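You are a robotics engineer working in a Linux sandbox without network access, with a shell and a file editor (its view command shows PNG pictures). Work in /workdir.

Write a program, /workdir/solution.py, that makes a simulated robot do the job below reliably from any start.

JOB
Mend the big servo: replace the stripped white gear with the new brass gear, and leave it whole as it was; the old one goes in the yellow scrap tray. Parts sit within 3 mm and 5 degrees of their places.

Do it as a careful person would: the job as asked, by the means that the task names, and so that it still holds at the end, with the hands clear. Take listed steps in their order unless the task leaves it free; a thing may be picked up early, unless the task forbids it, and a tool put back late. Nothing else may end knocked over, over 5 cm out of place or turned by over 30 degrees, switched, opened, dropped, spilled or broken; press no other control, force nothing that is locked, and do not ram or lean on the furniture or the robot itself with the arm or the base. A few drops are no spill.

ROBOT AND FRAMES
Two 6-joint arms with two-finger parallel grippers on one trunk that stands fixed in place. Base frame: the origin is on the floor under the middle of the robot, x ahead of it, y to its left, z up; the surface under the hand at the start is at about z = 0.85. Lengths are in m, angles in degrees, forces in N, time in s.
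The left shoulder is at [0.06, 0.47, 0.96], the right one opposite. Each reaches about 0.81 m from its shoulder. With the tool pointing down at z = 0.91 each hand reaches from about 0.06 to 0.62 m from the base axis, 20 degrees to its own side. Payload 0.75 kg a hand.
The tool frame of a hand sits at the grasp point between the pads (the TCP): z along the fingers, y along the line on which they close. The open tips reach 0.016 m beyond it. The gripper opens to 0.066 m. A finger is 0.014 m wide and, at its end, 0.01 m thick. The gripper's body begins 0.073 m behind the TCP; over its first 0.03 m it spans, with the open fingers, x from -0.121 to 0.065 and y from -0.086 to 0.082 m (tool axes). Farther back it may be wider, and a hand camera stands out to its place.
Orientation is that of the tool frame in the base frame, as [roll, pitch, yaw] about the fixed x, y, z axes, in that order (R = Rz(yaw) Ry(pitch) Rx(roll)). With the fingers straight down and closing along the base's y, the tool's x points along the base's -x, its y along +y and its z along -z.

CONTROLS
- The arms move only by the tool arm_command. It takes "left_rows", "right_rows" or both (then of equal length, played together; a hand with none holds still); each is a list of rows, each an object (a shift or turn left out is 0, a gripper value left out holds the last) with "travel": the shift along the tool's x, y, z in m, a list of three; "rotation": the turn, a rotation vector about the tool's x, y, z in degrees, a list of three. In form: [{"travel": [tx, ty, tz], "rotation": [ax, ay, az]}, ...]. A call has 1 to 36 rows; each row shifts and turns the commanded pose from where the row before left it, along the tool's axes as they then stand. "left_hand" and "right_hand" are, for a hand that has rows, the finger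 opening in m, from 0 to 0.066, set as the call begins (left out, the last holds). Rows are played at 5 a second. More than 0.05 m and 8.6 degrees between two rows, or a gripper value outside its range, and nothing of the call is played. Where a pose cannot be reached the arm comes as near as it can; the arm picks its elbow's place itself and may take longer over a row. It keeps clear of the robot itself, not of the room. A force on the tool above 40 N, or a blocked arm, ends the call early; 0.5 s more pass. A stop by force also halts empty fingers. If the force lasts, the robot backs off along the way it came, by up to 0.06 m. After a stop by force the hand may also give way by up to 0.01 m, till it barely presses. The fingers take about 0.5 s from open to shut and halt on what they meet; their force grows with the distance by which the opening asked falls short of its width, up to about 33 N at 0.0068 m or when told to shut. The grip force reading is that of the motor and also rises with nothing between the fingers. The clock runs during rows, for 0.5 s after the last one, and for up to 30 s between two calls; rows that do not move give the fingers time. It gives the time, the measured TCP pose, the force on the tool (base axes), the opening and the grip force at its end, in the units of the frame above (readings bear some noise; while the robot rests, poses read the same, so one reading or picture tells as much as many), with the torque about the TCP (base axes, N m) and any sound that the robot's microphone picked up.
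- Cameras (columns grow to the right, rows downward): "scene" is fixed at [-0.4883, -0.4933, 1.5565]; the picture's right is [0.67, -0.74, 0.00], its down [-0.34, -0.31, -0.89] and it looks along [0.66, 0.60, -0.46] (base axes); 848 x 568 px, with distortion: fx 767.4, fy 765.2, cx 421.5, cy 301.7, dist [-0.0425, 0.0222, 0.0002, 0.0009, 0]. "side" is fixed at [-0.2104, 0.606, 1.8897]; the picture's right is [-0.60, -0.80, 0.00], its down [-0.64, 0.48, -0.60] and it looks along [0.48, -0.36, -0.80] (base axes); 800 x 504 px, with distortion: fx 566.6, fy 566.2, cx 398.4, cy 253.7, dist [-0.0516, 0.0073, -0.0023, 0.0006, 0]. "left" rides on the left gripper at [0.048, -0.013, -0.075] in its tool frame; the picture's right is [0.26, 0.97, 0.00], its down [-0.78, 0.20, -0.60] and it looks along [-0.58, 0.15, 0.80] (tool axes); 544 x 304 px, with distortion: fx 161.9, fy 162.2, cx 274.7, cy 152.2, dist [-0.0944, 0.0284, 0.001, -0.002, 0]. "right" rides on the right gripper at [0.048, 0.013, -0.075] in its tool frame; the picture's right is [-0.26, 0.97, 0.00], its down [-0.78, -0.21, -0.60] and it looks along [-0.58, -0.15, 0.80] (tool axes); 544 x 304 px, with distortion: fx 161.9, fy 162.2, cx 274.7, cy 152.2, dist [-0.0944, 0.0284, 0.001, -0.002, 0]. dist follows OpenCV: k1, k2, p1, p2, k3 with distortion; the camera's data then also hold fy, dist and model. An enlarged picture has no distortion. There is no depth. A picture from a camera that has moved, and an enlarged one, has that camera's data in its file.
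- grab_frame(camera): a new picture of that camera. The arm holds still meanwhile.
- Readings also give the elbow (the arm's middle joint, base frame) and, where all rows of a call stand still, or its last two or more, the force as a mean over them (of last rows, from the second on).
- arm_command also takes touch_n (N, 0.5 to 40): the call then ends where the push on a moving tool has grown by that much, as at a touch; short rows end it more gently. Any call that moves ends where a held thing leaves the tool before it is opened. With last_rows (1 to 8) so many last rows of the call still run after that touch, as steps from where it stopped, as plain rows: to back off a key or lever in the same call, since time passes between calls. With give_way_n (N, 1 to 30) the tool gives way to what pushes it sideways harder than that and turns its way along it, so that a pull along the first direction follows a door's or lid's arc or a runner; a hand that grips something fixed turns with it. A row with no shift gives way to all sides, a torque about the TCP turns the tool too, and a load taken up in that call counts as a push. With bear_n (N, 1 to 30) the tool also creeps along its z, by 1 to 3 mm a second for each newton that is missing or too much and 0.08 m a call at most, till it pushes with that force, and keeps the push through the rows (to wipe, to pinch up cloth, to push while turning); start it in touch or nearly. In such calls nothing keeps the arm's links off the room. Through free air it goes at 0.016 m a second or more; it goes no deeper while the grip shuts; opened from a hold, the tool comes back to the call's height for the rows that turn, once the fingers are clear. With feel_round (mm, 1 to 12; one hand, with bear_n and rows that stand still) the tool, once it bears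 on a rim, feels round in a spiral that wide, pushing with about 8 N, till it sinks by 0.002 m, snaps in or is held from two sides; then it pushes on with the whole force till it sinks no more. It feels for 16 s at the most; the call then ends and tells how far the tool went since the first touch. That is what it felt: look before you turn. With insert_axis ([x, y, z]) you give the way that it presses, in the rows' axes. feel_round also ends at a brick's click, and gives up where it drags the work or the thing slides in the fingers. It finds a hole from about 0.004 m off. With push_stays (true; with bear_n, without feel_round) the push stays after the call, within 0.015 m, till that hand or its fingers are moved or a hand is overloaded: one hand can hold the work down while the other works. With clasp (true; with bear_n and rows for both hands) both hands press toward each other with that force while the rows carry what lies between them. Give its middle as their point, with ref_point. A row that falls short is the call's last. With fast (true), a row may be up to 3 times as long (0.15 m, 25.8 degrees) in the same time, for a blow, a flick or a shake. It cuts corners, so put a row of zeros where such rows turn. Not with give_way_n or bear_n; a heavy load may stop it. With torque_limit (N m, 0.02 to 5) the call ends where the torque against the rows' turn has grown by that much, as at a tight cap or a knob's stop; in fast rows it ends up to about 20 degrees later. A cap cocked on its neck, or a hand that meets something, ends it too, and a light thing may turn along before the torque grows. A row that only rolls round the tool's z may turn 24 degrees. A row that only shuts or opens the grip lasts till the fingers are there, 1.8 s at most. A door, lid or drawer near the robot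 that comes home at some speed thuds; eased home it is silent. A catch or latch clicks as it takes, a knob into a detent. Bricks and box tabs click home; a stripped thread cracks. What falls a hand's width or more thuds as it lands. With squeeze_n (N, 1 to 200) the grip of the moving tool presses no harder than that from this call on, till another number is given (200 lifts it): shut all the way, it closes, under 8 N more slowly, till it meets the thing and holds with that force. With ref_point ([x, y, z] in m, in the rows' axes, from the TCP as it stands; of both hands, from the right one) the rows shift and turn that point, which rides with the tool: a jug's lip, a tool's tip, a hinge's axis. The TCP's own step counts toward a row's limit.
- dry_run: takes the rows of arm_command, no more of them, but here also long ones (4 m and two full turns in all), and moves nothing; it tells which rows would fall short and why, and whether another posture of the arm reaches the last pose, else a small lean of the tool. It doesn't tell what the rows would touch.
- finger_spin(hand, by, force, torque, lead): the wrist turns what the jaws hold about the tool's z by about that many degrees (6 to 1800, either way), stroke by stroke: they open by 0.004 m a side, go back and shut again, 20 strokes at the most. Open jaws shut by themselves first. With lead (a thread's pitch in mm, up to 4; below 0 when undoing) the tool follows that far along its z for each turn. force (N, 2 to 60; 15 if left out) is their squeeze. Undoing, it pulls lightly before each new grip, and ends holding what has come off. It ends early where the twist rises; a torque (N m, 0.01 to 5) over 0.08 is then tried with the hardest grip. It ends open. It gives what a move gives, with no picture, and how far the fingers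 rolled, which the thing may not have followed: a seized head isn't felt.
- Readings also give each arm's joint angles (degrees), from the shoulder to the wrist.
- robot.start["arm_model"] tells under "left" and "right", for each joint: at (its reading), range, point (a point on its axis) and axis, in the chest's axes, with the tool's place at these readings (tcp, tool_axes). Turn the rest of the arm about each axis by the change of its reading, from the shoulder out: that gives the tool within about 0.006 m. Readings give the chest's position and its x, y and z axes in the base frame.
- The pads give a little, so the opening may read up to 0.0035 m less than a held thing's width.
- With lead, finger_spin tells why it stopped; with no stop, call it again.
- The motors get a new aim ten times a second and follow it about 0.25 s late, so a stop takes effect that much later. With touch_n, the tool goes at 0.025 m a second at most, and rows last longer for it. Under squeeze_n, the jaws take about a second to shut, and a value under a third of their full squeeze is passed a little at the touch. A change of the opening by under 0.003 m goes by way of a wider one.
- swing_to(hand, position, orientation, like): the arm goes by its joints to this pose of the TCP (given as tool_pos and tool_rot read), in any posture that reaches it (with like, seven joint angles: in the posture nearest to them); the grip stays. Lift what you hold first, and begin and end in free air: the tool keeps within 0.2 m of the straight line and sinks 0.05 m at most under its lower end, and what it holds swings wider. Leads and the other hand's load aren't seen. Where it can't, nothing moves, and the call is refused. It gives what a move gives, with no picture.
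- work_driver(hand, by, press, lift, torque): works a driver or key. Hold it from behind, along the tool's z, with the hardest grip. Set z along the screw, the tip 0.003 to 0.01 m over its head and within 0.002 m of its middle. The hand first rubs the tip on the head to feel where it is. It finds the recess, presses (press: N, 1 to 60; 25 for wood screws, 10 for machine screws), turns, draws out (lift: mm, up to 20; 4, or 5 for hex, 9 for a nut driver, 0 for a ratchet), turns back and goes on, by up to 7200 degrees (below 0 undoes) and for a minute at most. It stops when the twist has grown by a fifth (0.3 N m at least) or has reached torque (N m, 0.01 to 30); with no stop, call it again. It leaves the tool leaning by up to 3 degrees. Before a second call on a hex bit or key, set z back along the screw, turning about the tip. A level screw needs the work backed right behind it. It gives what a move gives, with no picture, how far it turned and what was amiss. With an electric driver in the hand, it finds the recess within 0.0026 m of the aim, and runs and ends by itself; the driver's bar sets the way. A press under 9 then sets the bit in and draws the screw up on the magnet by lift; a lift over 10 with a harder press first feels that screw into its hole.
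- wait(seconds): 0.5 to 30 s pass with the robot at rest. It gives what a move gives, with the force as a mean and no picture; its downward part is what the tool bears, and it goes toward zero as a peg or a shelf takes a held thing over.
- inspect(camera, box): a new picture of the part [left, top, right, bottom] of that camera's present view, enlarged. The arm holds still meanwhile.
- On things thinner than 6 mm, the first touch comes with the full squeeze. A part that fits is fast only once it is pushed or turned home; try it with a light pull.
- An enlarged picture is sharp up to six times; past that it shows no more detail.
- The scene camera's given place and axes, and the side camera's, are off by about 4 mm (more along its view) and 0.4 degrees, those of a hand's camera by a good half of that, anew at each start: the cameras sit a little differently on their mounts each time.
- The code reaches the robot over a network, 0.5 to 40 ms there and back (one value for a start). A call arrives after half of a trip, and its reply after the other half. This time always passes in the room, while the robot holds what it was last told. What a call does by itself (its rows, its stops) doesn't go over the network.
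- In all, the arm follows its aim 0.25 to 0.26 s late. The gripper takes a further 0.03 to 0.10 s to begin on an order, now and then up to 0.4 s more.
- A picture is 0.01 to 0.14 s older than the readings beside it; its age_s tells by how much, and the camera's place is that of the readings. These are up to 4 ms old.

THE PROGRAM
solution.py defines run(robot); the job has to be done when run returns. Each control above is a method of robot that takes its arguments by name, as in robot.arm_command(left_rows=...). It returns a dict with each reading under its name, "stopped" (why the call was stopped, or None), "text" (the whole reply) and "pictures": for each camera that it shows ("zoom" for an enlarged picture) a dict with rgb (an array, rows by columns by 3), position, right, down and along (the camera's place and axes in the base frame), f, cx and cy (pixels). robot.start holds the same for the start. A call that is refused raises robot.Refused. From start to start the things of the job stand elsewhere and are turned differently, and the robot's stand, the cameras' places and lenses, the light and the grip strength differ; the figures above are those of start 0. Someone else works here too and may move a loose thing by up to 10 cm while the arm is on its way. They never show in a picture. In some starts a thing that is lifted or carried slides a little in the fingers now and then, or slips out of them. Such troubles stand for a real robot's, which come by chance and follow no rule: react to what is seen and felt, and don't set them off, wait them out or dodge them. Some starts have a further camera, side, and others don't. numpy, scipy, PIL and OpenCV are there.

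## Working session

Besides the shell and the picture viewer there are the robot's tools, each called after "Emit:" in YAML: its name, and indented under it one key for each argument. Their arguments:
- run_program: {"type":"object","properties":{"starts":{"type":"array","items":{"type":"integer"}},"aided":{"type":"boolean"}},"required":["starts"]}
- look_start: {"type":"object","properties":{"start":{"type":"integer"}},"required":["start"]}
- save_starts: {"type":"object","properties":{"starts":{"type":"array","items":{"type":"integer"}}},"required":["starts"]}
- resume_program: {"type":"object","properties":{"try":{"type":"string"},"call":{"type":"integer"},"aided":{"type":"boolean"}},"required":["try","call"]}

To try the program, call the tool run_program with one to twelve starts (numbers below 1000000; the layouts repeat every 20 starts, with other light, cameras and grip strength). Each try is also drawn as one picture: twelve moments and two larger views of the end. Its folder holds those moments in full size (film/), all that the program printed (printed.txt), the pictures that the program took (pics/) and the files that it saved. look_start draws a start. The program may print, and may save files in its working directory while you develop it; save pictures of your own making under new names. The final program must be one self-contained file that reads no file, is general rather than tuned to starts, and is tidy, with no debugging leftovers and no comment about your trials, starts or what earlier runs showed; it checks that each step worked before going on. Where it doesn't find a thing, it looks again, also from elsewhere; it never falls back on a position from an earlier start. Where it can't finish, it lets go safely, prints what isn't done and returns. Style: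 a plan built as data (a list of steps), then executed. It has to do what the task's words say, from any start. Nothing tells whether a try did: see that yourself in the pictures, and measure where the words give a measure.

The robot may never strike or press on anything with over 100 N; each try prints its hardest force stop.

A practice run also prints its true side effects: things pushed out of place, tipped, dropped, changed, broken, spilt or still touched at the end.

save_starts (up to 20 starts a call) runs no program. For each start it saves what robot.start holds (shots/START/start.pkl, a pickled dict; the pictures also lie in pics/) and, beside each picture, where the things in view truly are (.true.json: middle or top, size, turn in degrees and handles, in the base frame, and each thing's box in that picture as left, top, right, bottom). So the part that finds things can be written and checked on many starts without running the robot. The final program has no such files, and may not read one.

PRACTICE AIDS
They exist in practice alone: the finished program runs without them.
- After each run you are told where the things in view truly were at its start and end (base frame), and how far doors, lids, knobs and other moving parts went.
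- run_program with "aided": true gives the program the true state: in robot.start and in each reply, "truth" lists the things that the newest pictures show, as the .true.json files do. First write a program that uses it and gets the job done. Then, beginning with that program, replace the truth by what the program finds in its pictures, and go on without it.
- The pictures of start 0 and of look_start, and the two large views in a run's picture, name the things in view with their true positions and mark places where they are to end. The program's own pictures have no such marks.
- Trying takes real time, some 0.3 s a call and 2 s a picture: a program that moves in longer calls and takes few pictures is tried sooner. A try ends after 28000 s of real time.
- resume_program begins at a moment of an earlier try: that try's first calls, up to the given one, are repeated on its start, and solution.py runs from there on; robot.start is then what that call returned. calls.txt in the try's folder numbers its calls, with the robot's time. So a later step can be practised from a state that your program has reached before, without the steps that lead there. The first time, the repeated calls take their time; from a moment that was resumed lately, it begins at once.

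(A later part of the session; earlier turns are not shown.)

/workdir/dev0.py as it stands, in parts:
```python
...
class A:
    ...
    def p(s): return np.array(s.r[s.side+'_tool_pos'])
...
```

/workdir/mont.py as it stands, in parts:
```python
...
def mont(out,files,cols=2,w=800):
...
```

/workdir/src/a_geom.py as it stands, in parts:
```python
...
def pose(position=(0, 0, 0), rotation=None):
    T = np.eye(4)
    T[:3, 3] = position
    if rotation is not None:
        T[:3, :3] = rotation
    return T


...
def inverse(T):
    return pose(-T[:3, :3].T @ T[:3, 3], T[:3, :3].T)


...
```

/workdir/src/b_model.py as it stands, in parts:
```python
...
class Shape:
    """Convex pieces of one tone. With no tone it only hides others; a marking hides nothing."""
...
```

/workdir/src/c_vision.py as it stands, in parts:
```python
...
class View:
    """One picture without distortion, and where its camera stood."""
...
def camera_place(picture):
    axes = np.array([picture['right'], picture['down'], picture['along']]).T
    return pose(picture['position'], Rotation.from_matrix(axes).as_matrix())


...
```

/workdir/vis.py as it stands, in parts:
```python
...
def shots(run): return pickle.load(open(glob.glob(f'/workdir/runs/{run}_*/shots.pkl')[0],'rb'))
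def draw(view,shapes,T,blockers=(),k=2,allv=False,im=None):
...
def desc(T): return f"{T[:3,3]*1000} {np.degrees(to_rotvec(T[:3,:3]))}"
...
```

```bash
cd /workdir && cat src/a_geom.py src/b_model.py src/c_vision.py vis.py kin.py mont.py
```

```text
import cv2
import numpy as np
from scipy.ndimage import gaussian_filter1d, map_coordinates
from scipy.spatial.transform import Rotation

MM = 0.001
UP = np.array([0.0, 0.0, 1.0])


# ---------------------------------------------------------------- poses

def pose(position=(0, 0, 0), rotation=None):
    T = np.eye(4)
    T[:3, 3] = position
    if rotation is not None:
        T[:3, :3] = rotation
    return T


def turn(axis, degrees):
    return Rotation.from_euler(axis, degrees, degrees=True).as_matrix()


def from_rotvec(v):
    return Rotation.from_rotvec(v).as_matrix()


def to_rotvec(R):
    return Rotation.from_matrix(R).as_rotvec()


def apply(T, points):
    return np.asarray(points) @ T[:3, :3].T + T[:3, 3]


def inverse(T):
    return pose(-T[:3, :3].T @ T[:3, 3], T[:3, :3].T)


def shifted(T, by):
    return pose(T[:3, 3] + by, T[:3, :3])


def yaw_of(T):
    return np.degrees(np.arctan2(T[1, 0] - T[0, 1], T[0, 0] + T[1, 1]))


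def tilt_of(T):
    return np.degrees(np.arccos(np.clip(T[2, 2], -1, 1)))


def wrapped(angle, period=360.0):
    return (angle + period / 2) % period - period / 2


def length(v):
    return float(np.linalg.norm(v))


# ---------------------------------------------------------------- the things, measured in mm

class Shape:
    """Convex pieces of one tone. With no tone it only hides others; a marking hides nothing."""

    def __init__(self, name, pieces, tone=None, weight=1.0, solid=True, seen_where=None):
        self.name, self.pieces, self.tone, self.weight = name, pieces, tone, weight
        self.solid, self.seen_where = solid, seen_where
        self.top = max(piece[:, 2].max() for piece in pieces) + (0 if solid else 1e-4)

    def placed(self, T):
        return [apply(T, piece) for piece in self.pieces]


def prism(outline, *levels):
    return np.array([[x, y, z] for z in levels for x, y in outline], float) * MM


def box(half_x, y0, y1, *levels):
    return prism([(-half_x, y0), (half_x, y0), (half_x, y1), (-half_x, y1)], *levels)


def disc(x, y, radius, *levels, corners=24):
    angles = np.arange(corners) * 2 * np.pi / corners
    return prism(np.stack([x + radius * np.cos(angles), y + radius * np.sin(angles)], 1), *levels)


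def toothed(count, root, tip, root_half, tip_half, *levels):
    tooth = np.array([(root - 0.2, -root_half), (tip, -tip_half), (tip, tip_half), (root - 0.2, root_half)])
    return [disc(0, 0, root, *levels, corners=2 * count)] + [
        prism(tooth @ turn('z', 360 * k / count)[:2, :2].T, *levels) for k in range(count)]


def pieces_of(shapes, T):
    return [piece for shape in shapes if shape.solid for piece in shape.placed(T)]


# ---------------------------------------------------------------- pictures

def tone_map(rgb, tone):
    """A picture in which things of that tone are brighter than what lies round them."""
    r, g, b = rgb[..., 0], rgb[..., 1], rgb[..., 2]
    if tone == 'dark':
        return -(r + g + b) / 3
    if tone == 'light':
        return (r + g) / 2
    if tone == 'blue':
        return b - r
    if tone == 'red':
        return r - g
    if tone == 'pale':
        return b - 0.6 * r
    return 0.8 * g - 1.2 * b


class View:
    """One picture without distortion, and where its camera stood."""

    def __init__(self, picture, place=None):
        self.f, self.centre = picture['f'], np.array([picture['cx'], picture['cy']])
        rgb = picture['rgb']
        if 'dist' in picture:
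            given = np.array([[self.f, 0, self.centre[0]], [0, picture['fy'], self.centre[1]], [0, 0, 1]])
            square = np.array([[self.f, 0, self.centre[0]], [0, self.f, self.centre[1]], [0, 0, 1]])
            rgb = cv2.undistort(np.ascontiguousarray(rgb), given, np.array(picture['dist'], float), None, square)
        self.rgb = rgb.astype(np.float32)
        self.size = np.array(rgb.shape[1::-1])
        self.place = camera_place(picture) if place is None else place
        self.tones = {}

    def tone(self, name):
        if name not in self.tones:
            self.tones[name] = tone_map(self.rgb, name)
        return self.tones[name]

    def project(self, points):
        local = apply(inverse(self.place), points)
        return self.centre + self.f * local[..., :2] / np.maximum(local[..., 2:], 0.004)

    def depth(self, point):
        return float((point - self.place[:3, 3]) @ self.place[:3, 2])

    def shows(self, pixels, margin=0):
        return np.all((pixels >= margin) & (pixels <= self.size - 1 - margin), axis=-1)

    def on_level(self, pixels, z):
        """Where the rays through these pixels meet the level z."""
        flat = (np.asarray(pixels, float) - self.centre) / self.f
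        rays = np.concatenate([flat, np.ones_like(flat[..., :1])], -1) @ self.place[:3, :3].T
        return self.place[:3, 3] + rays * (z - self.place[2, 3]) / np.minimum(rays[..., 2:], -1e-3)

    def mask(self, pieces, grow=0):
        """The pixels that these convex pieces (corners in the room) cover."""
        canvas = np.zeros(self.size[::-1], np.uint8)
        for piece in pieces:
            hull = cv2.convexHull(np.clip(self.project(piece), -4000, 4000).astype(np.float32))
            cv2.fillConvexPoly(canvas, np.round(hull * 16).astype(np.int32), 1, shift=4)
        if grow:
            canvas = cv2.dilate(canvas, cv2.getStructuringElement(cv2.MORPH_ELLIPSE, (2 * grow + 1,) * 2))
        return canvas.astype(bool)

    def pick(self, image, pixels):
        index = np.clip(np.round(pixels).astype(int), 0, self.size - 1)
        return image[index[..., 1], index[..., 0]]


def camera_place(picture):
    axes = np.array([picture['right'], picture['down'], picture['along']]).T
    return pose(picture['position'], Rotation.from_matrix(axes).as_matrix())


# ---------------------------------------------------------------- fitting a model's outline to pictures

class Outline:
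    """The points of one shape's silhouette that a view can show."""

    def __init__(self, view, shape, T, hidden, spacing):
        ends = []
        for piece in shape.pieces:
            pixels = view.project(apply(T, piece)).astype(np.float32)
            hull = cv2.convexHull(pixels, clockwise=False, returnPoints=False)[:, 0]
            ends.append(np.stack([piece[hull], piece[np.roll(hull, -1)]], 1))
        ends = np.concatenate(ends)
        pixels = view.project(apply(T, ends))
        along = pixels[:, 1] - pixels[:, 0]
        spans = np.linalg.norm(along, axis=1) + 1e-9
        total = np.concatenate([[0], np.cumsum(spans)])
        marks = np.arange(spacing / 2, total[-1], min(spacing, total[-1] / 12))
        edge = np.searchsorted(total, marks) - 1
        share = ((marks - total[edge]) / spans[edge])[:, None]
        points = ends[edge, 0] + share * (ends[edge, 1] - ends[edge, 0])
        normals = np.stack([along[edge, 1], -along[edge, 0]], 1) / spans[edge, None]
        pixels = view.project(apply(T, points))
        keep = view.shows(pixels, 4) & ~view.pick(hidden, pixels)
        if len(shape.pieces) > 1:
            keep &= ~view.pick(view.mask(shape.placed(T)), pixels + 2.5 * normals)
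        if shape.seen_where is not None:
            keep &= shape.seen_where(points)
        self.view, self.shape = view, shape
        self.points, self.normals, self.pixels = points[keep], normals[keep], pixels[keep]

    def slopes(self, offsets, blur):
        """How steeply the shape's tone falls outward, at these offsets along each normal."""
        sideways = self.normals[:, ::-1] * [1, -1]
        grid = (self.pixels[:, None, None] + offsets[None, :, None, None] * self.normals[:, None, None]
                + np.array([-1.0, 0.0, 1.0])[None, None, :, None] * sideways[:, None, None])
        values = map_coordinates(self.view.tone(self.shape.tone), [grid[..., 1], grid[..., 0]],
                                 order=1, mode='nearest').mean(-1)
        step = offsets[1] - offsets[0]
        return -gaussian_filter1d(values, blur / step, axis=1, order=1, mode='nearest') / step

    def search(self, reach):
        """Finds the edge near each point; sets its pixel and how far it is trusted."""
        offsets = np.arange(-reach - 3, reach + 3.01, 0.5)
        slopes = self.slopes(offsets, 0.8 + reach / 15)
        peaks = np.zeros_like(slopes)
        middle = slopes[:, 1:-1]
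        peaks[:, 1:-1] = middle * ((middle >= slopes[:, :-2]) & (middle > slopes[:, 2:]))
        nearness = np.exp(-0.5 * (offsets / reach) ** 2) * (abs(offsets) <= reach)
        best = np.clip(np.argmax(peaks * nearness, axis=1), 1, len(offsets) - 2)
        rows = np.arange(len(best))
        before, top, after = slopes[rows, best - 1], slopes[rows, best], slopes[rows, best + 1]
        fraction = np.clip(0.5 * (before - after) / np.minimum(before - 2 * top + after, -1e-6), -0.5, 0.5)
        self.found = self.pixels + (offsets[best] + 0.5 * fraction)[:, None] * self.normals
        strength = (peaks * (nearness > 0))[rows, best]
        self.trust = np.clip((strength - 0.8) / 2.5, 0, 1)


def outlines(views, shapes, T, blockers, spacing=3.0):
    """The visible silhouettes of a model at pose T; blockers are pieces that may stand in front."""
    result = []
    for view in views:
        margin = int(np.clip(0.0012 * view.f / max(view.depth(T[:3, 3]), 0.05), 2, 7))
        hidden = view.mask(blockers, margin)
        for shape in sorted(shapes, key=lambda s: -s.top):
            if shape.tone:
                result.append(Outline(view, shape, T, hidden, spacing))
            if shape.solid:
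                hidden = hidden | view.mask(shape.placed(T), max(margin // 2, 2))
    return [o for o in result if len(o.points)]


def slide(view, shapes, T, blockers, reach):
    """Moves T across the view, by up to reach pixels, to where its outline meets the most edges."""
    steps = np.arange(-reach, reach + 1, max(1.0, reach / 25))
    shifts = np.stack(np.meshgrid(steps, steps), -1).reshape(-1, 2)
    votes = np.zeros(len(shifts))
    free = ~view.mask(blockers, 3)
    for outline in outlines([view], shapes, T, [], spacing=5.0):
        smooth = cv2.GaussianBlur(view.tone(outline.shape.tone), (0, 0), 1.0 + reach / 25)
        slope = np.stack(np.gradient(smooth)[::-1], -1) * free[..., None]
        slope /= np.linalg.norm(slope, axis=-1, keepdims=True) + 2.0
        pixels = outline.pixels[:, None] + shifts[None]
        fall = -np.einsum('psk,pk->ps', view.pick(slope, pixels), outline.normals) * view.shows(pixels)
        votes += outline.shape.weight * (np.maximum(fall, 0) ** 2).sum(0)
    best = shifts[np.argmax(votes * (1 - 0.1 * (shifts ** 2).sum(1) / reach ** 2))]
    return shifted(T, view.place[:3, :2] @ best * view.depth(T[:3, 3]) / view.f)


class Fit:
    """A model's pose, and the share of its visible outline that lies on edges of the pictures."""

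    def __init__(self, T, support=0.0, count=0, error=9.0, shares=None):
        self.T, self.support, self.count, self.error, self.shares = T, support, count, error, shares or {}

    def good(self, support=0.6, count=25):
        return self.support >= support and self.count >= count


def fit(views, shapes, T, blockers=(), reaches=(8, 5, 3, 2), shift_sd=0.01, turn_sd=(5, 5, 5), prior=None):
    """Refines T so that the model's outline lies on the pictures' edges; it is held loosely to the prior."""
    prior = T if prior is None else prior
    stiffness = 1 / np.concatenate([np.broadcast_to(shift_sd, 3), np.radians(turn_sd)]) ** 2
    for reach in reaches:
        lines = outlines(views, shapes, T, blockers)
        if not lines:
            return Fit(T)
        for line in lines:
            line.search(reach)
        trust = np.concatenate([line.trust * line.shape.weight for line in lines])
        for step in range(5):
            gaps, rows = [], []
            for line in lines:
                points, view = apply(T, line.points), line.view
                pixels = view.project(points)
                gaps.append(np.sum((line.found - pixels) * line.normals, 1))
                pull = np.concatenate([view.f * line.normals,
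                                       -np.sum((pixels - view.centre) * line.normals, 1)[:, None]], 1)
                pull = pull @ view.place[:3, :3].T / ((points - view.place[:3, 3]) @ view.place[:3, 2])[:, None]
                rows.append(np.concatenate([pull, np.cross(points - T[:3, 3], pull)], 1))
            gap, J = np.concatenate(gaps), np.concatenate(rows)
            weight = trust / (1 + (gap / (reach * (0.5 if step < 2 else 0.25))) ** 2) ** 2
            drift = np.concatenate([T[:3, 3] - prior[:3, 3], to_rotvec(T[:3, :3] @ prior[:3, :3].T)])
            change = np.linalg.solve(J.T @ (J * weight[:, None]) + np.diag(stiffness),
                                     J.T @ (weight * gap) - stiffness * drift)
            T = pose(T[:3, 3] + change[:3], from_rotvec(change[3:]) @ T[:3, :3])
    hits = [(abs(g) < 1.2) & (line.trust > 0.2) for g, line in zip(gaps, lines)]
    shares = {}
    for line, hit in zip(lines, hits):
        shares.setdefault(line.shape.name, []).extend(hit)
    weights = np.concatenate([np.full(len(hit), line.shape.weight) for line, hit in zip(lines, hits)])
    hit = np.concatenate(hits)
    error = float(np.sqrt(np.mean(gap[hit] ** 2))) if hit.any() else 9.0
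    return Fit(T, float(np.average(hit, weights=weights)), int(hit.sum()), error,
               {name: float(np.mean(values)) for name, values in shares.items()})


import pickle,glob,json,sys,os
for f in ['a_geom','b_model','c_vision']: exec(open(f'/workdir/src/{f}.py').read())
from mont import mont
np.set_printoptions(precision=2,suppress=True,linewidth=200,sign=' ',floatmode='fixed')
def shots(run): return pickle.load(open(glob.glob(f'/workdir/runs/{run}_*/shots.pkl')[0],'rb'))
def draw(view,shapes,T,blockers=(),k=2,allv=False,im=None):
    if im is None: im=cv2.resize(view.rgb.astype(np.uint8),None,fx=k,fy=k,interpolation=cv2.INTER_CUBIC)
    P=lambda p:tuple(np.round(((p+.5)*k-.5)*16).astype(int))
    for pc in list(blockers)+[q for s in shapes if allv or not s.tone for q in s.placed(T)]:
        h=cv2.convexHull(np.clip(view.project(pc),-3000,3000).astype(np.float32))[:,0]
        for a,b in zip(h,np.roll(h,-1,0)): cv2.line(im,P(a),P(b),(255,0,255),1,cv2.LINE_AA,4)
    for o in outlines([view],shapes,T,blockers):
        o.search(2)
        for p,f,t in zip(o.pixels,o.found,o.trust):
            cv2.circle(im,P(p),16,(0,255,0) if t>.2 and length(p-f)<1.2 else (255,255,0),-1,cv2.LINE_AA,4)
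    return im
def desc(T): return f"{T[:3,3]*1000} {np.degrees(to_rotvec(T[:3,:3]))}"
def bundle(items,build,P,free,iters=(5,3,2,2),verbose=True):
    """items: dict(view,T,key,block); build(P,key)->shapes. joint fit of poses and dims"""
    for reach in iters:
        A=np.zeros((len(free),len(free)));b=np.zeros(len(free));tot=[]
        for it in items:
            sh=build(P,it['key']); bl=it.get('block',())
            it['fit']=F=fit([it['view']],sh,it['T'],bl,reaches=(reach,),turn_sd=it.get('turn_sd',(5,5,5))); it['T']=T=F.T; v=it['view']
            alts=[build({**P,k:P[k]+.02},it['key']) for k in free]
            Js=[];gs=[];ws=[]
            for o in outlines([v],sh,T,bl):
                o.search(reach); i=[s is o.shape for s in sh].index(True)
                V=np.concatenate(o.shape.pieces); px=v.project(apply(T,o.points))
                # displacement of samples by nearest hull segment interpolation
                cols=[]
                segs=[];off=0
                for pc in o.shape.pieces:
                    h=cv2.convexHull(v.project(apply(T,pc)).astype(np.float32),returnPoints=False)[:,0]+off; off+=len(pc)
                    segs.append(np.stack([h,np.roll(h,-1)],1))
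                segs=np.concatenate(segs); a=V[segs[:,0]];d=V[segs[:,1]]-a
                t=np.clip(np.einsum('psk,sk->ps',o.points[:,None]-a,d)/((d*d).sum(1)+1e-18),0,1)
                j=np.argmin(np.linalg.norm(o.points[:,None]-a-t[...,None]*d,axis=-1),1); t=t[np.arange(len(j)),j][:,None]
                for al in alts:
                    D=np.concatenate(al[i].pieces)-V; dp=D[segs[j,0]]*(1-t)+D[segs[j,1]]*t
                    cols.append(((v.project(apply(T,o.points+dp))-px)*o.normals).sum(1)/.02)
                for e in np.eye(6)*1e-5:
                    T2=pose(T[:3,3]+e[:3],from_rotvec(e[3:])@T[:3,:3]); cols.append(((v.project(apply(T2,o.points))-px)*o.normals).sum(1)/1e-5)
                g=((o.found-px)*o.normals).sum(1); Js.append(np.array(cols).T); gs.append(g); ws.append(o.trust*o.shape.weight/(1+(g/(reach*.4))**2)**2)
            if not Js: continue
            J=np.concatenate(Js);g=np.concatenate(gs);w=np.concatenate(ws); n=len(free)
            H=J.T@(J*w[:,None]); r=J.T@(w*g); Hpp=H[n:,n:]+np.diag(np.r_[[1e3]*3,1/np.radians(it.get('turn_sd',(5,5,5)))**2])
            A+=H[:n,:n]-H[:n,n:]@np.linalg.solve(Hpp,H[n:,:n]); b+=r[:n]-H[:n,n:]@np.linalg.solve(Hpp,r[n:]); tot.append((F.support,F.error))
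        d=np.linalg.solve(A+np.eye(len(free))*.5,b)
        for k,x in zip(free,d): P[k]+=x
        if verbose: print(reach,np.mean(tot,0),{k:round(float(P[k]),2) for k in free})
    return P
class Chain:
    J=[0,1,3,4,5,6]
    def __init__(s,m,chest):
        s.at=np.radians(np.array(m['at'])[s.J]); s.pt=np.array(m['point'])[s.J]+chest
        s.ax=np.array(m['axis'])[s.J]; s.ax/=np.linalg.norm(s.ax,axis=1)[:,None]
        s.p0=np.array(m['tcp'])+chest; s.R0=Rot.from_matrix(np.array(m['tool_axes']).T).as_matrix()
    def fk(s,q):
        R=np.eye(3); t=np.zeros(3); A=[];P=[]
        for a,c,d in zip(s.ax,s.pt,q-s.at):
            A.append(R@a); P.append(R@c+t)
            Q=Rot.from_rotvec(a*d).as_matrix(); t=t+R@(c-Q@c); R=R@Q
        p=R@s.p0+t; A=np.array(A)
        return p,R@s.R0,np.vstack([np.cross(A,p-np.array(P)).T,A.T])
    def ik(s,p,R,q):
        q=q.copy()
        for i in range(30):
            p1,R1,J=s.fk(q); e=np.r_[p-p1,Rot.from_matrix(R@R1.T).as_rotvec()]
            q+=np.linalg.solve(J.T@J+1e-6*np.eye(6),J.T@e)
            if abs(e).max()<1e-7: break
        return q
import sys
from PIL import Image, ImageDraw
import os
def mont(out,files,cols=2,w=800):
    ims=[]
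    for f in files:
        im=Image.open(f).convert('RGB') if isinstance(f,str) else Image.fromarray(f)
        im=im.resize((w,int(im.height*w/im.width)),Image.LANCZOS)
        if isinstance(f,str): ImageDraw.Draw(im).text((3,3),'/'.join(f.split('/')[-3:]),fill=(0,255,0))
        ims.append(im)
    h=max(i.height for i in ims); rows=(len(ims)+cols-1)//cols
    M=Image.new('RGB',(w*cols,h*rows))
    for k,im in enumerate(ims): M.paste(im,((k%cols)*w,(k//cols)*h))
    M.save(out)
if __name__=='__main__':
    mont(sys.argv[1],sys.argv[4:],int(sys.argv[2]),int(sys.argv[3]))
```

```bash
cd /workdir && cat an.py; ls runs/012_start4 runs/005_start1 runs/010_start1; python mont.py v/a.png 3 544 runs/012_start4/z_c0.png runs/012_start4/z_c2.png runs/012_start4/z_c8.png runs/012_start16/z_c1.png runs/012_start16/z_c9.png runs/012_start16/z_s0.png runs/012_start7/z_f66.png runs/012_start7/z_f35.png runs/012_start7/z_f5.png
```

```text
from vis import *
S=shots('010'); S5=shots('005')
S0=pose([.305,.08,.9])
def tri(obs):
    A=np.zeros((3,3));b=np.zeros(3)
    for v,px in obs:
        d=v.on_level(px,.8)-v.place[:3,3]; d/=length(d); M=np.eye(3)-np.outer(d,d); A+=M;b+=M@v.place[:3,3]
    return np.linalg.solve(A,b)
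P=dict(bx=19,by=38,kx=14,ky=50,kz=-22,px=31,py=59,pz=-45)
def build(P,key):
    return [Shape('body',[box(P['bx'],-P['by'],P['by'],0,-27)],'blue'),Shape('block',[box(P['kx'],38,P['ky'],P['kz'],-45)],'pale'),Shape('block2',[box(P['kx'],-P['ky'],-38,P['kz'],-45)]),
     Shape('plate',[box(P['px'],-P['py'],P['py'],P['pz'],-50)]),Shape('shaft',[disc(0,-19,4,0,36)]),Shape('pin',[disc(0,1,1.5,0,19)]),Shape('out',[disc(0,-19,16,.5,7.5)]),Shape('pinion',[disc(4,17,4.8,8,16)]),
     Shape('d1',[disc(14.5,33,2,0,4)]),Shape('d2',[disc(-14.5,33,2,0,4)])]
ims=[]
for z in [S['w2s'],S5['h7'],S['w2'],S['b4']]:
    v=View(z); sh=build(P,0)
    T=slide(v,sh[:1],S0,[],40); F=fit([v],sh[:1],T,turn_sd=(.2,.2,.2) if v.f>1000 else (5,5,5)); print(desc(F.T),F.support,F.error)
    ims.append(draw(v,sh,F.T,allv=True))
mont('v/a.png',ims,2,900)
runs/005_start1:
calls.txt
film
film.png
pics
printed.txt
shots.pkl
solution.py
z_h0.png
z_h1.png
z_h2.png
z_h3.png
z_h4.png
z_h5.png
z_h6.png
z_h7.png
z_s0.png
z_s1.png
z_s2.png
z_s3.png
z_s3b.png
z_s5.png
z_s6.png

runs/010_start1:
calls.txt
film
film.png
pics
printed.txt
shots.pkl
solution.py
z_b0.png
z_b0z.png
z_b1s.png
z_b1z.png
z_b2z.png
z_b3.png
z_b3s.png
z_b4.png
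z_b4s.png
z_b4z.png
z_t0.png
z_t1s.png
z_w0.png
z_w0z.png
z_w1.png
z_w1s.png
z_w1z.png
z_w2.png
z_w2s.png

runs/012_start4:
calls.txt
film
film.png
pics
printed.txt
shots.pkl
solution.py
z_c0.png
z_c1.png
z_c2.png
z_c3.png
z_c4.png
z_c5.png
z_c6.png
z_c7.png
z_c8.png
z_c9.png
z_f35.png
z_f5.png
z_f66.png
z_s0.png
z_s1.png
```

View /workdir/v/a.png

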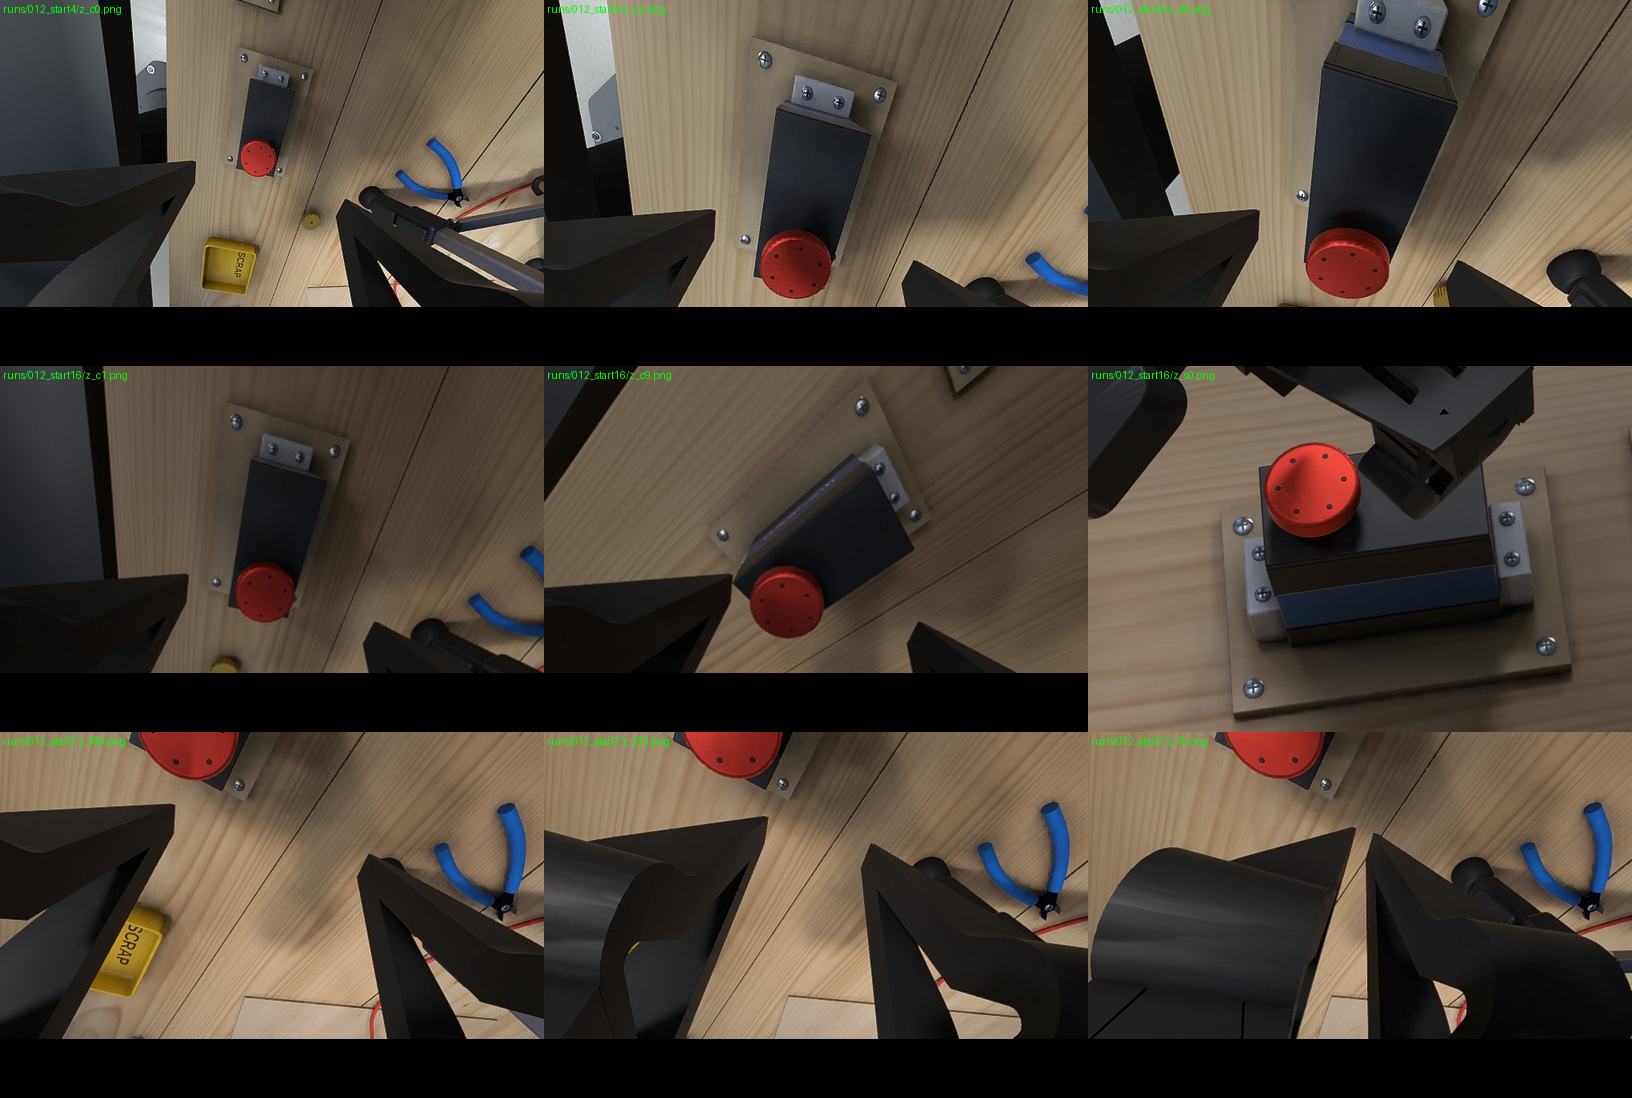

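View /workdir/start0/pics/000_scene.png

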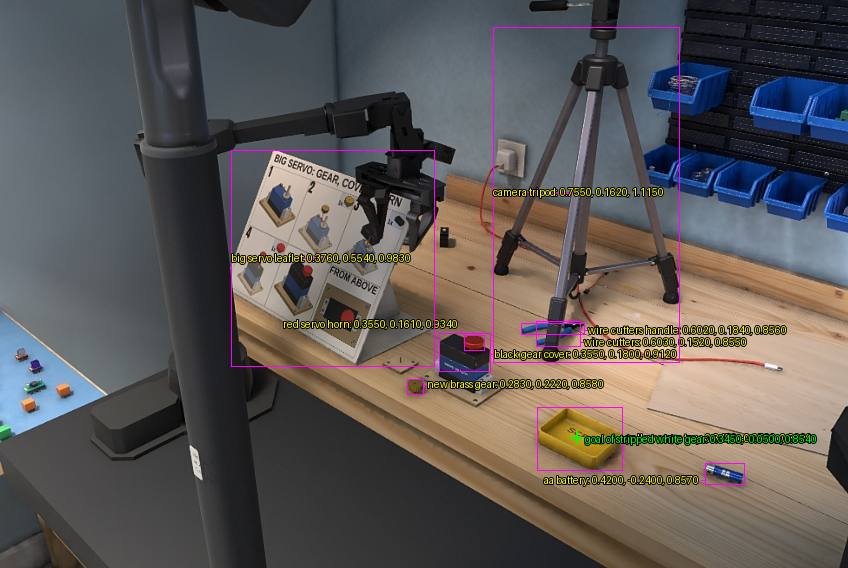

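```bash
cd /workdir && python mont.py v/a.png 3 600 runs/010_start1/z_w0.png runs/010_start1/z_w0z.png runs/010_start1/z_w2s.png runs/010_start1/z_b0z.png runs/010_start1/z_b2z.png runs/010_start1/z_b3s.png runs/010_start1/z_b4.png runs/010_start1/z_b4z.png runs/010_start1/z_b4s.png
```

```text
(no output)
```

View /workdir/v/a.png

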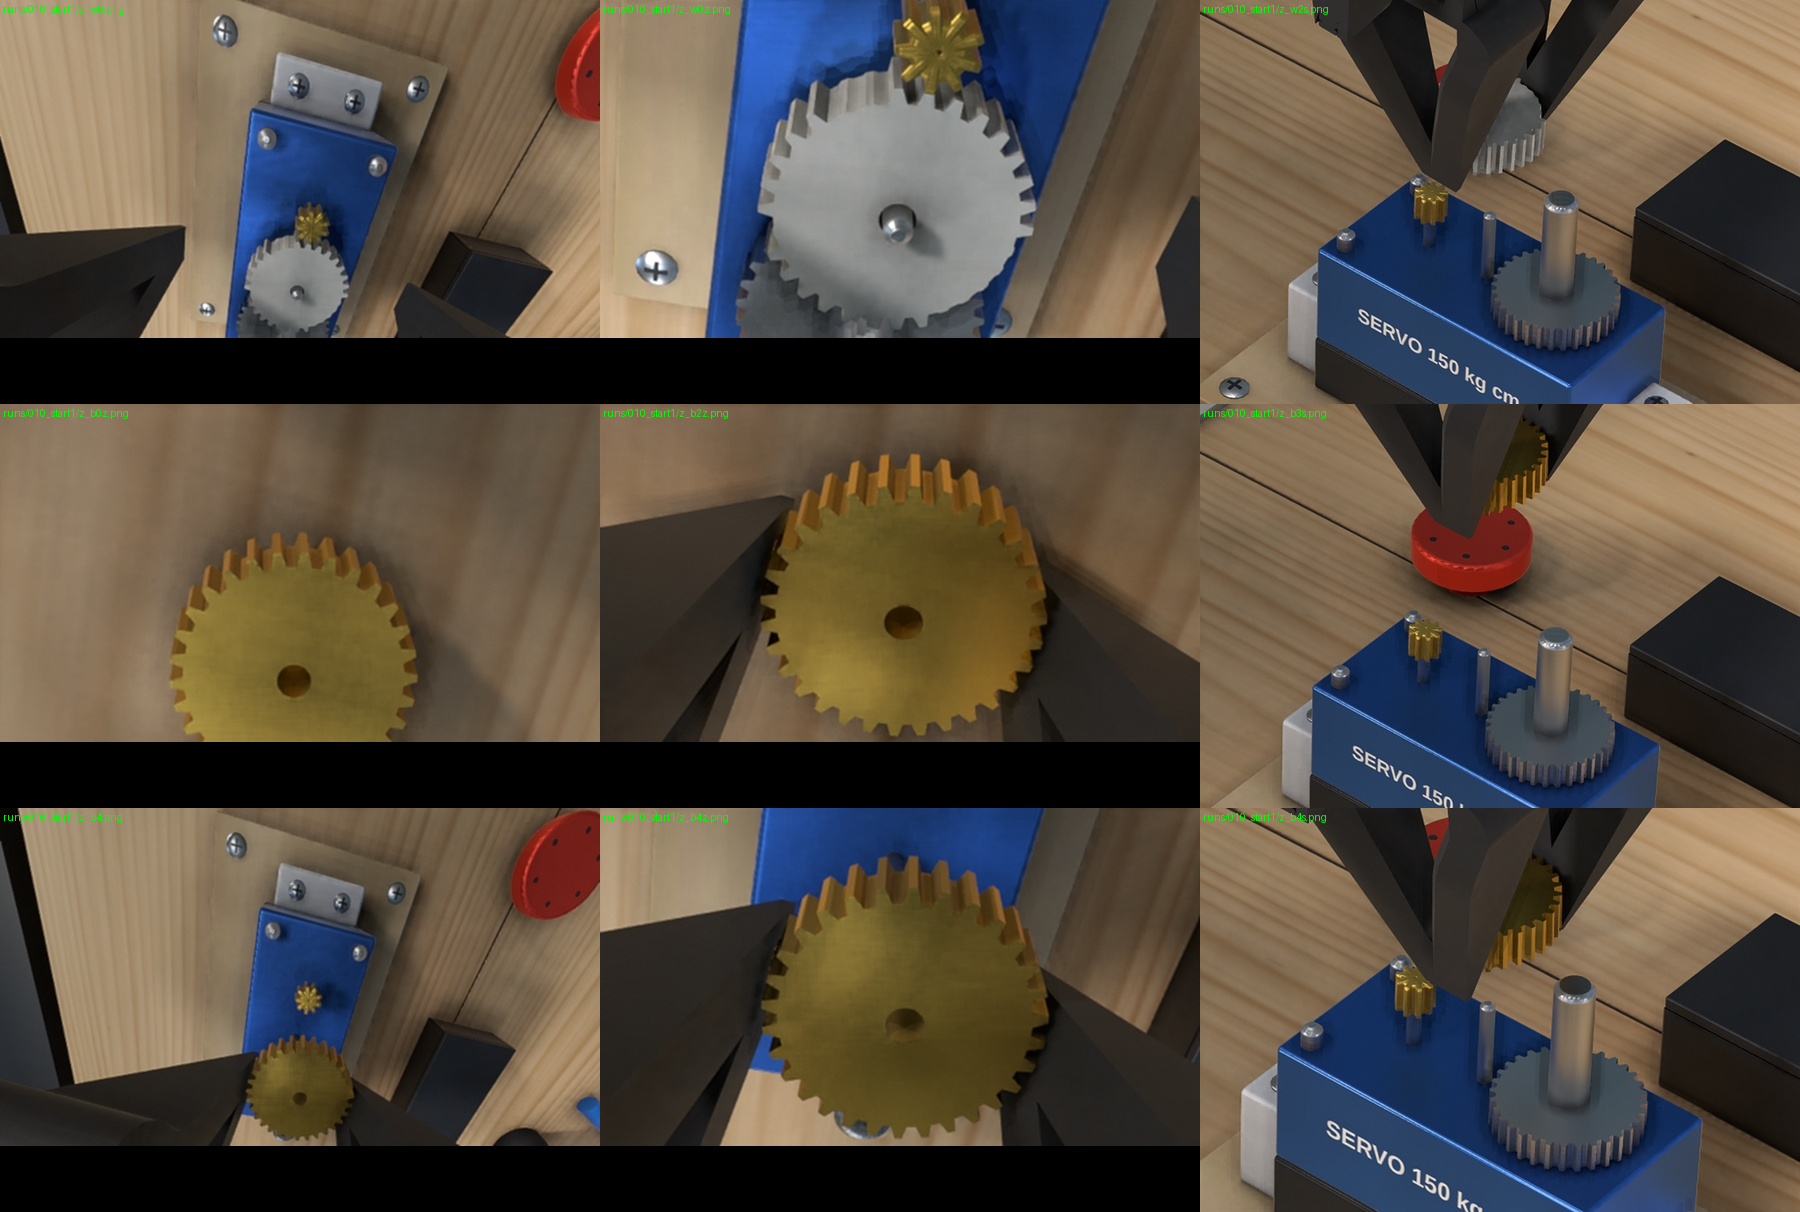

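```bash
cd /workdir && cat > an.py <<'EOF'
from vis import *
def sh_(p): return pickle.load(open(f'/workdir/runs/{p}/shots.pkl','rb'))
def tool(z):
    r=z['reading']; return pose(r['left_tool_pos'],Rotation.from_euler('xyz',r['left_tool_rot'],degrees=True).as_matrix())
def truth(n):
    import json
    J=json.load(open(f'/workdir/shots/{n%20}/pics/000_scene.true.json'))
    return J
print(truth(4))
ims=[]
for n in (4,7,9,13,16,18):
    S=sh_(f'012_start{n}')
    z=S['f66']; C=inverse(tool(z))@camera_place(z); print(n,desc(C),z['f'],z['cx'],z['cy'],[S[k]['reading']['left_gripper_width'] for k in('f66','f35','f5')])
acc=[np.mean([sh_(f'012_start{n}')[k]['rgb'] for n in (4,7,9,13,16,18)],0).astype(np.uint8) for k in ('f66','f35','f5')]
mont('v/a.png',[np.clip(a*1.6,0,255).astype(np.uint8) for a in acc],2,900)
EOF
python an.py
```

```text
{'time_s': 0.0, 'things': [{'name': 'new brass gear', 'centre': [0.451, 0.117, 0.858], 'size': [0.027, 0.026, 0.016], 'yaw': 8.0, 'tilt': 0, 'foot_top_z': [0.85, 0.866], 'box': [343, 294, 355, 304]}, {'name': 'black gear cover', 'centre': [0.355, 0.23, 0.912], 'size': [0.076, 0.038, 0.024], 'yaw': -90.0, 'tilt': 0, 'foot_top_z': [0.9, 0.924], 'box': [395, 281, 430, 310]}, {'name': 'red servo horn', 'centre': [0.355, 0.211, 0.934], 'size': [0.032, 0.032, 0.016], 'yaw': -90.0, 'tilt': 0, 'foot_top_z': [0.926, 0.942], 'box': [400, 273, 415, 285]}, {'name': 'scrap tray', 'top': [0.345, 0.0, 0.854], 'size': [0.094, 0.074], 'yaw': -90.0}, {'name': 'big servo leaflet', 'centre': [0.371, 0.622, 0.983], 'size': [0.42, 0.193, 0.265], 'yaw': -90.0, 'tilt': 0, 'foot_top_z': [0.85, 1.115], 'box': [416, 269, 664, 570]}, {'name': 'wire cutters handle', 'centre': [0.602, 0.234, 0.856], 'moves': 'turns', 'axis': [0.0, 0.0, 1.0], 'pivot': [0.645, 0.198, 0.85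], 'now': -0.0, 'shut_open': [0.0, 22.0], 'box': [275, 354, 335, 362]}, {'name': 'wire cutters', 'centre': [0.603, 0.202, 0.855], 'size': [0.119, 0.039, 0.011], 'yaw': -21.0, 'tilt': 0, 'foot_top_z': [0.85, 0.861], 'box': [275, 338, 333, 361]}, {'name': 'camera tripod', 'centre': [0.755, 0.212, 1.115], 'size': [0.341, 0.389, 0.531], 'yaw': -39.0, 'tilt': 0, 'foot_top_z': [0.85, 1.381], 'box': [147, 117, 340, 480]}, {'name': 'aa battery', 'centre': [0.42, -0.19, 0.857], 'size': [0.05, 0.014, 0.015], 'yaw': -77.0, 'tilt': 0, 'foot_top_z': [0.85, 0.864], 'box': [297, 229, 313, 241]}, {'name': 'circuit board', 'centre': [0.61, 0.68, 0.856], 'size': [0.07, 0.045, 0.013], 'yaw': -103.0, 'tilt': 0, 'foot_top_z': [0.85, 0.863], 'box': [413, 514, 458, 566]}]}
4 [ 47.60 -11.68 -75.44] [-31.03 -24.03  72.44] 300.8 275.7 168.6 [0.066, 0.0351, 0.006]
7 [ 46.97 -12.34 -75.40] [-31.13 -24.06  72.47] 300.8 275.7 168.6 [0.0659, 0.0349, 0.0062]
9 [ 47.66 -11.84 -75.43] [-31.21 -24.04  72.54] 300.8 275.7 168.6 [0.0663, 0.0352, 0.0058]
13 [ 47.31 -13.33 -75.27] [-31.18 -23.89  72.47] 300.8 275.7 168.6 [0.066, 0.035, 0.0061]
16 [ 46.76 -12.40 -75.44] [-31.14 -24.00  72.42] 300.8 275.7 168.6 [0.0661, 0.0351, 0.0061]
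18 [ 47.75 -13.43 -75.20] [-31.12 -23.94  72.40] 300.8 275.7 168.6 [0.0661, 0.0352, 0.006]
```

View /workdir/v/a.png

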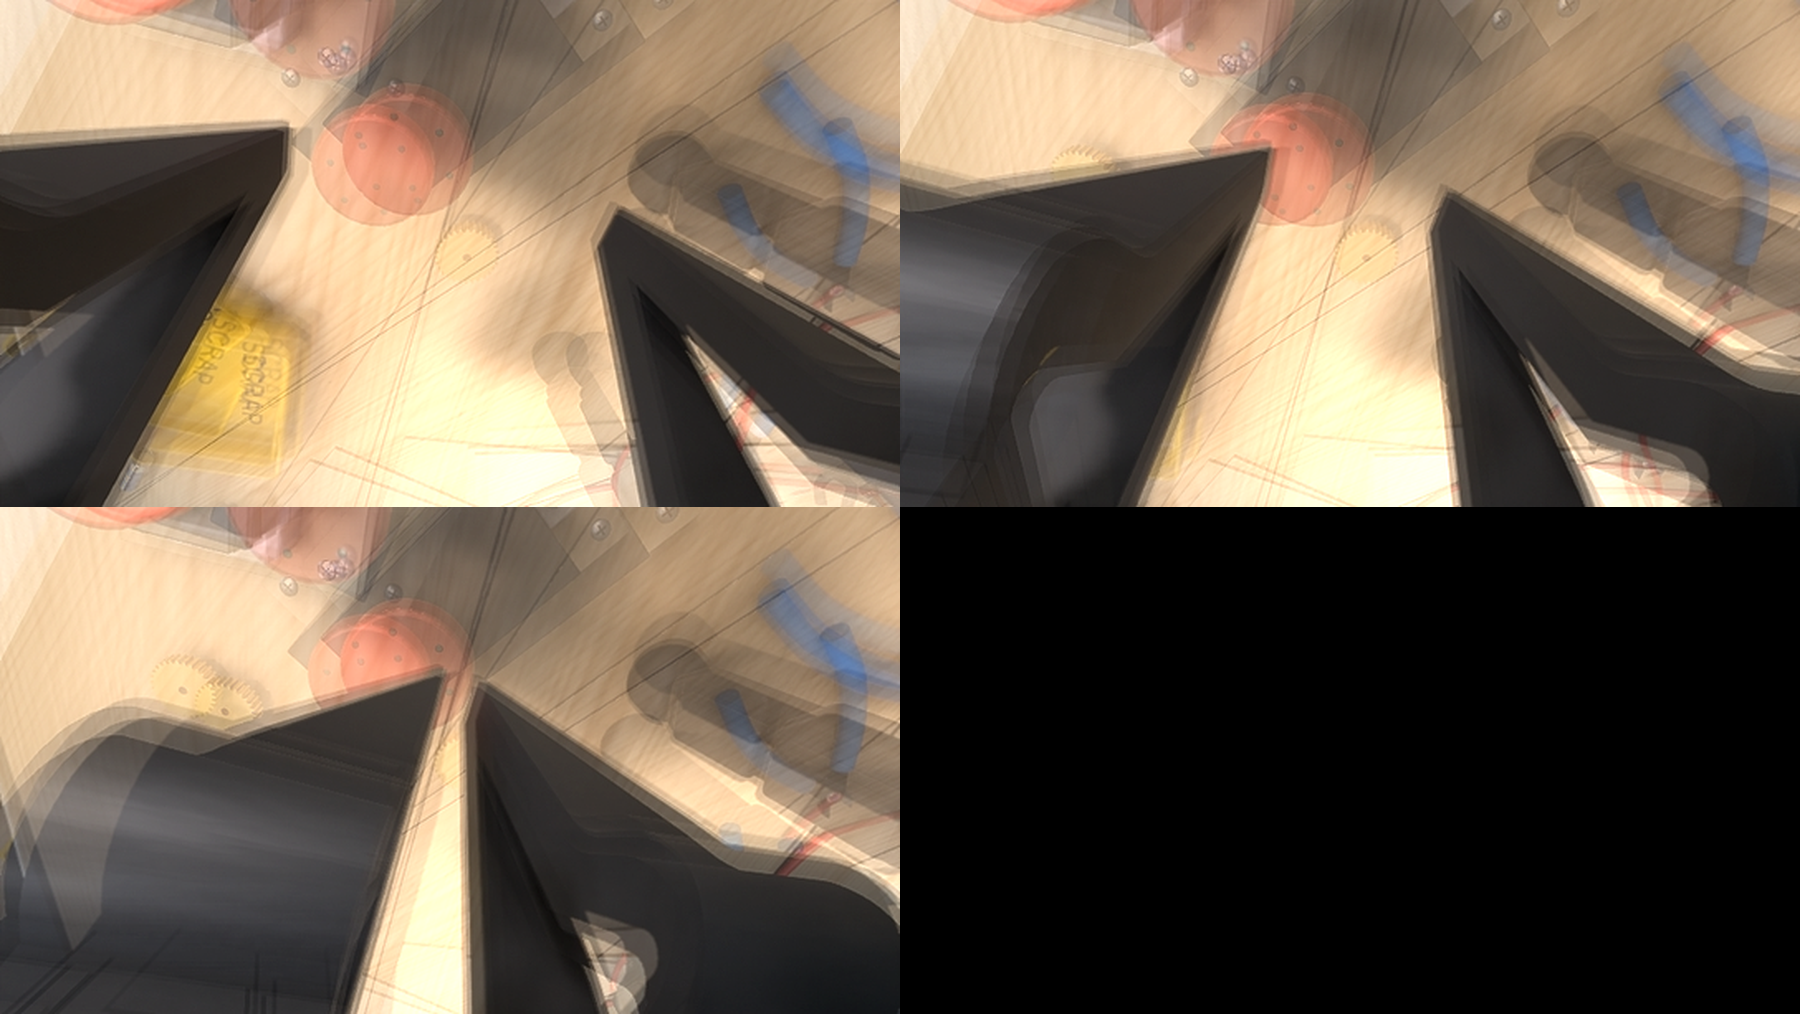

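```bash
cd /workdir && cat >> vis.py <<'EOF'
def sh_(p): return pickle.load(open(f'/workdir/runs/{p}/shots.pkl','rb'))
def tool(z):
    r=z['reading']; return pose(r['left_tool_pos'],Rotation.from_euler('xyz',r['left_tool_rot'],degrees=True).as_matrix())
def truth(n):
    return {t['name']:t for t in json.load(open(f'/workdir/shots/{n%20}/pics/000_scene.true.json'))['things']}
EOF
cat > an.py <<'EOF'
from vis import *
P=dict(zt=12,a=3.5,b=10,c=10,t=20,t0=0.5,g=0)
def build(P,w):
    out=[]
    for s in (1,-1):
        y=w/2+P['g']
        pts=[(k*P['a'],s*y,P['zt']) for k in(1,-1)]+[(k*P['a'],s*(y+P['t0']),P['zt']) for k in(1,-1)]+[(k*P['b'],s*y,-25) for k in(1,-1)]+[(k*P['c'],s*(y+P['t']),-25) for k in(1,-1)]
        out.append(Shape('f',[np.array(pts)*MM],'dark',seen_where=lambda p:p[:,2]>-0.012))
    return out
from scipy.optimize import least_squares
# triangulate tip corners by hand
items=[]
for n in (4,7,9,13,16,18):
    S=sh_(f'012_start{n}')
    for k in ('f66','f35','f5'):
        z=S[k]; C=inverse(tool(z))@camera_place(z); items.append(dict(view=View(z,C),T=np.eye(4),key=z['reading']['left_gripper_width']*1000,n=n,turn_sd=(.1,.1,.1)))
v=items[0]['view']
def on_y(px,y):
    d=v.place[:3,:3]@np.r_[(np.array(px)-v.centre)/v.f,1]; return (v.place[:3,3]+d*(y-v.place[1,3])/d[1])*1000
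s=544/900
for px,y in [((286,128),-33),((286,170),-33),((615,208),33),((598,245),33),((372,150),-17.5),((367,180),-17.5),((548,192),17.5),((533,232),17.5),((110,500),-33),((645,500),33)]:
    print(px,on_y(np.array(px)*s,y*MM))
P.update(zt=8,a=6,b=12,c=12,t=20)
ims=[draw(it['view'],build(P,it['key']),it['T'],allv=True) for it in items[:3]]
mont('v/a.png',ims,2,800)
EOF
python an.py
```

```text
(286, 128) [  9.89 -33.00  11.13]
(286, 170) [  0.75 -33.00  13.07]
(615, 208) [  7.70  33.00  16.86]
(598, 245) [-1.21 33.00 16.01]
(372, 150) [ 10.68 -17.50   9.03]
(367, 180) [  4.54 -17.50   9.35]
(548, 192) [  8.45  17.50  14.83]
(533, 232) [-0.58 17.50 13.88]
(110, 500) [ -6.90 -33.00 -48.79]
(645, 500) [-12.82  33.00 -35.92]
```

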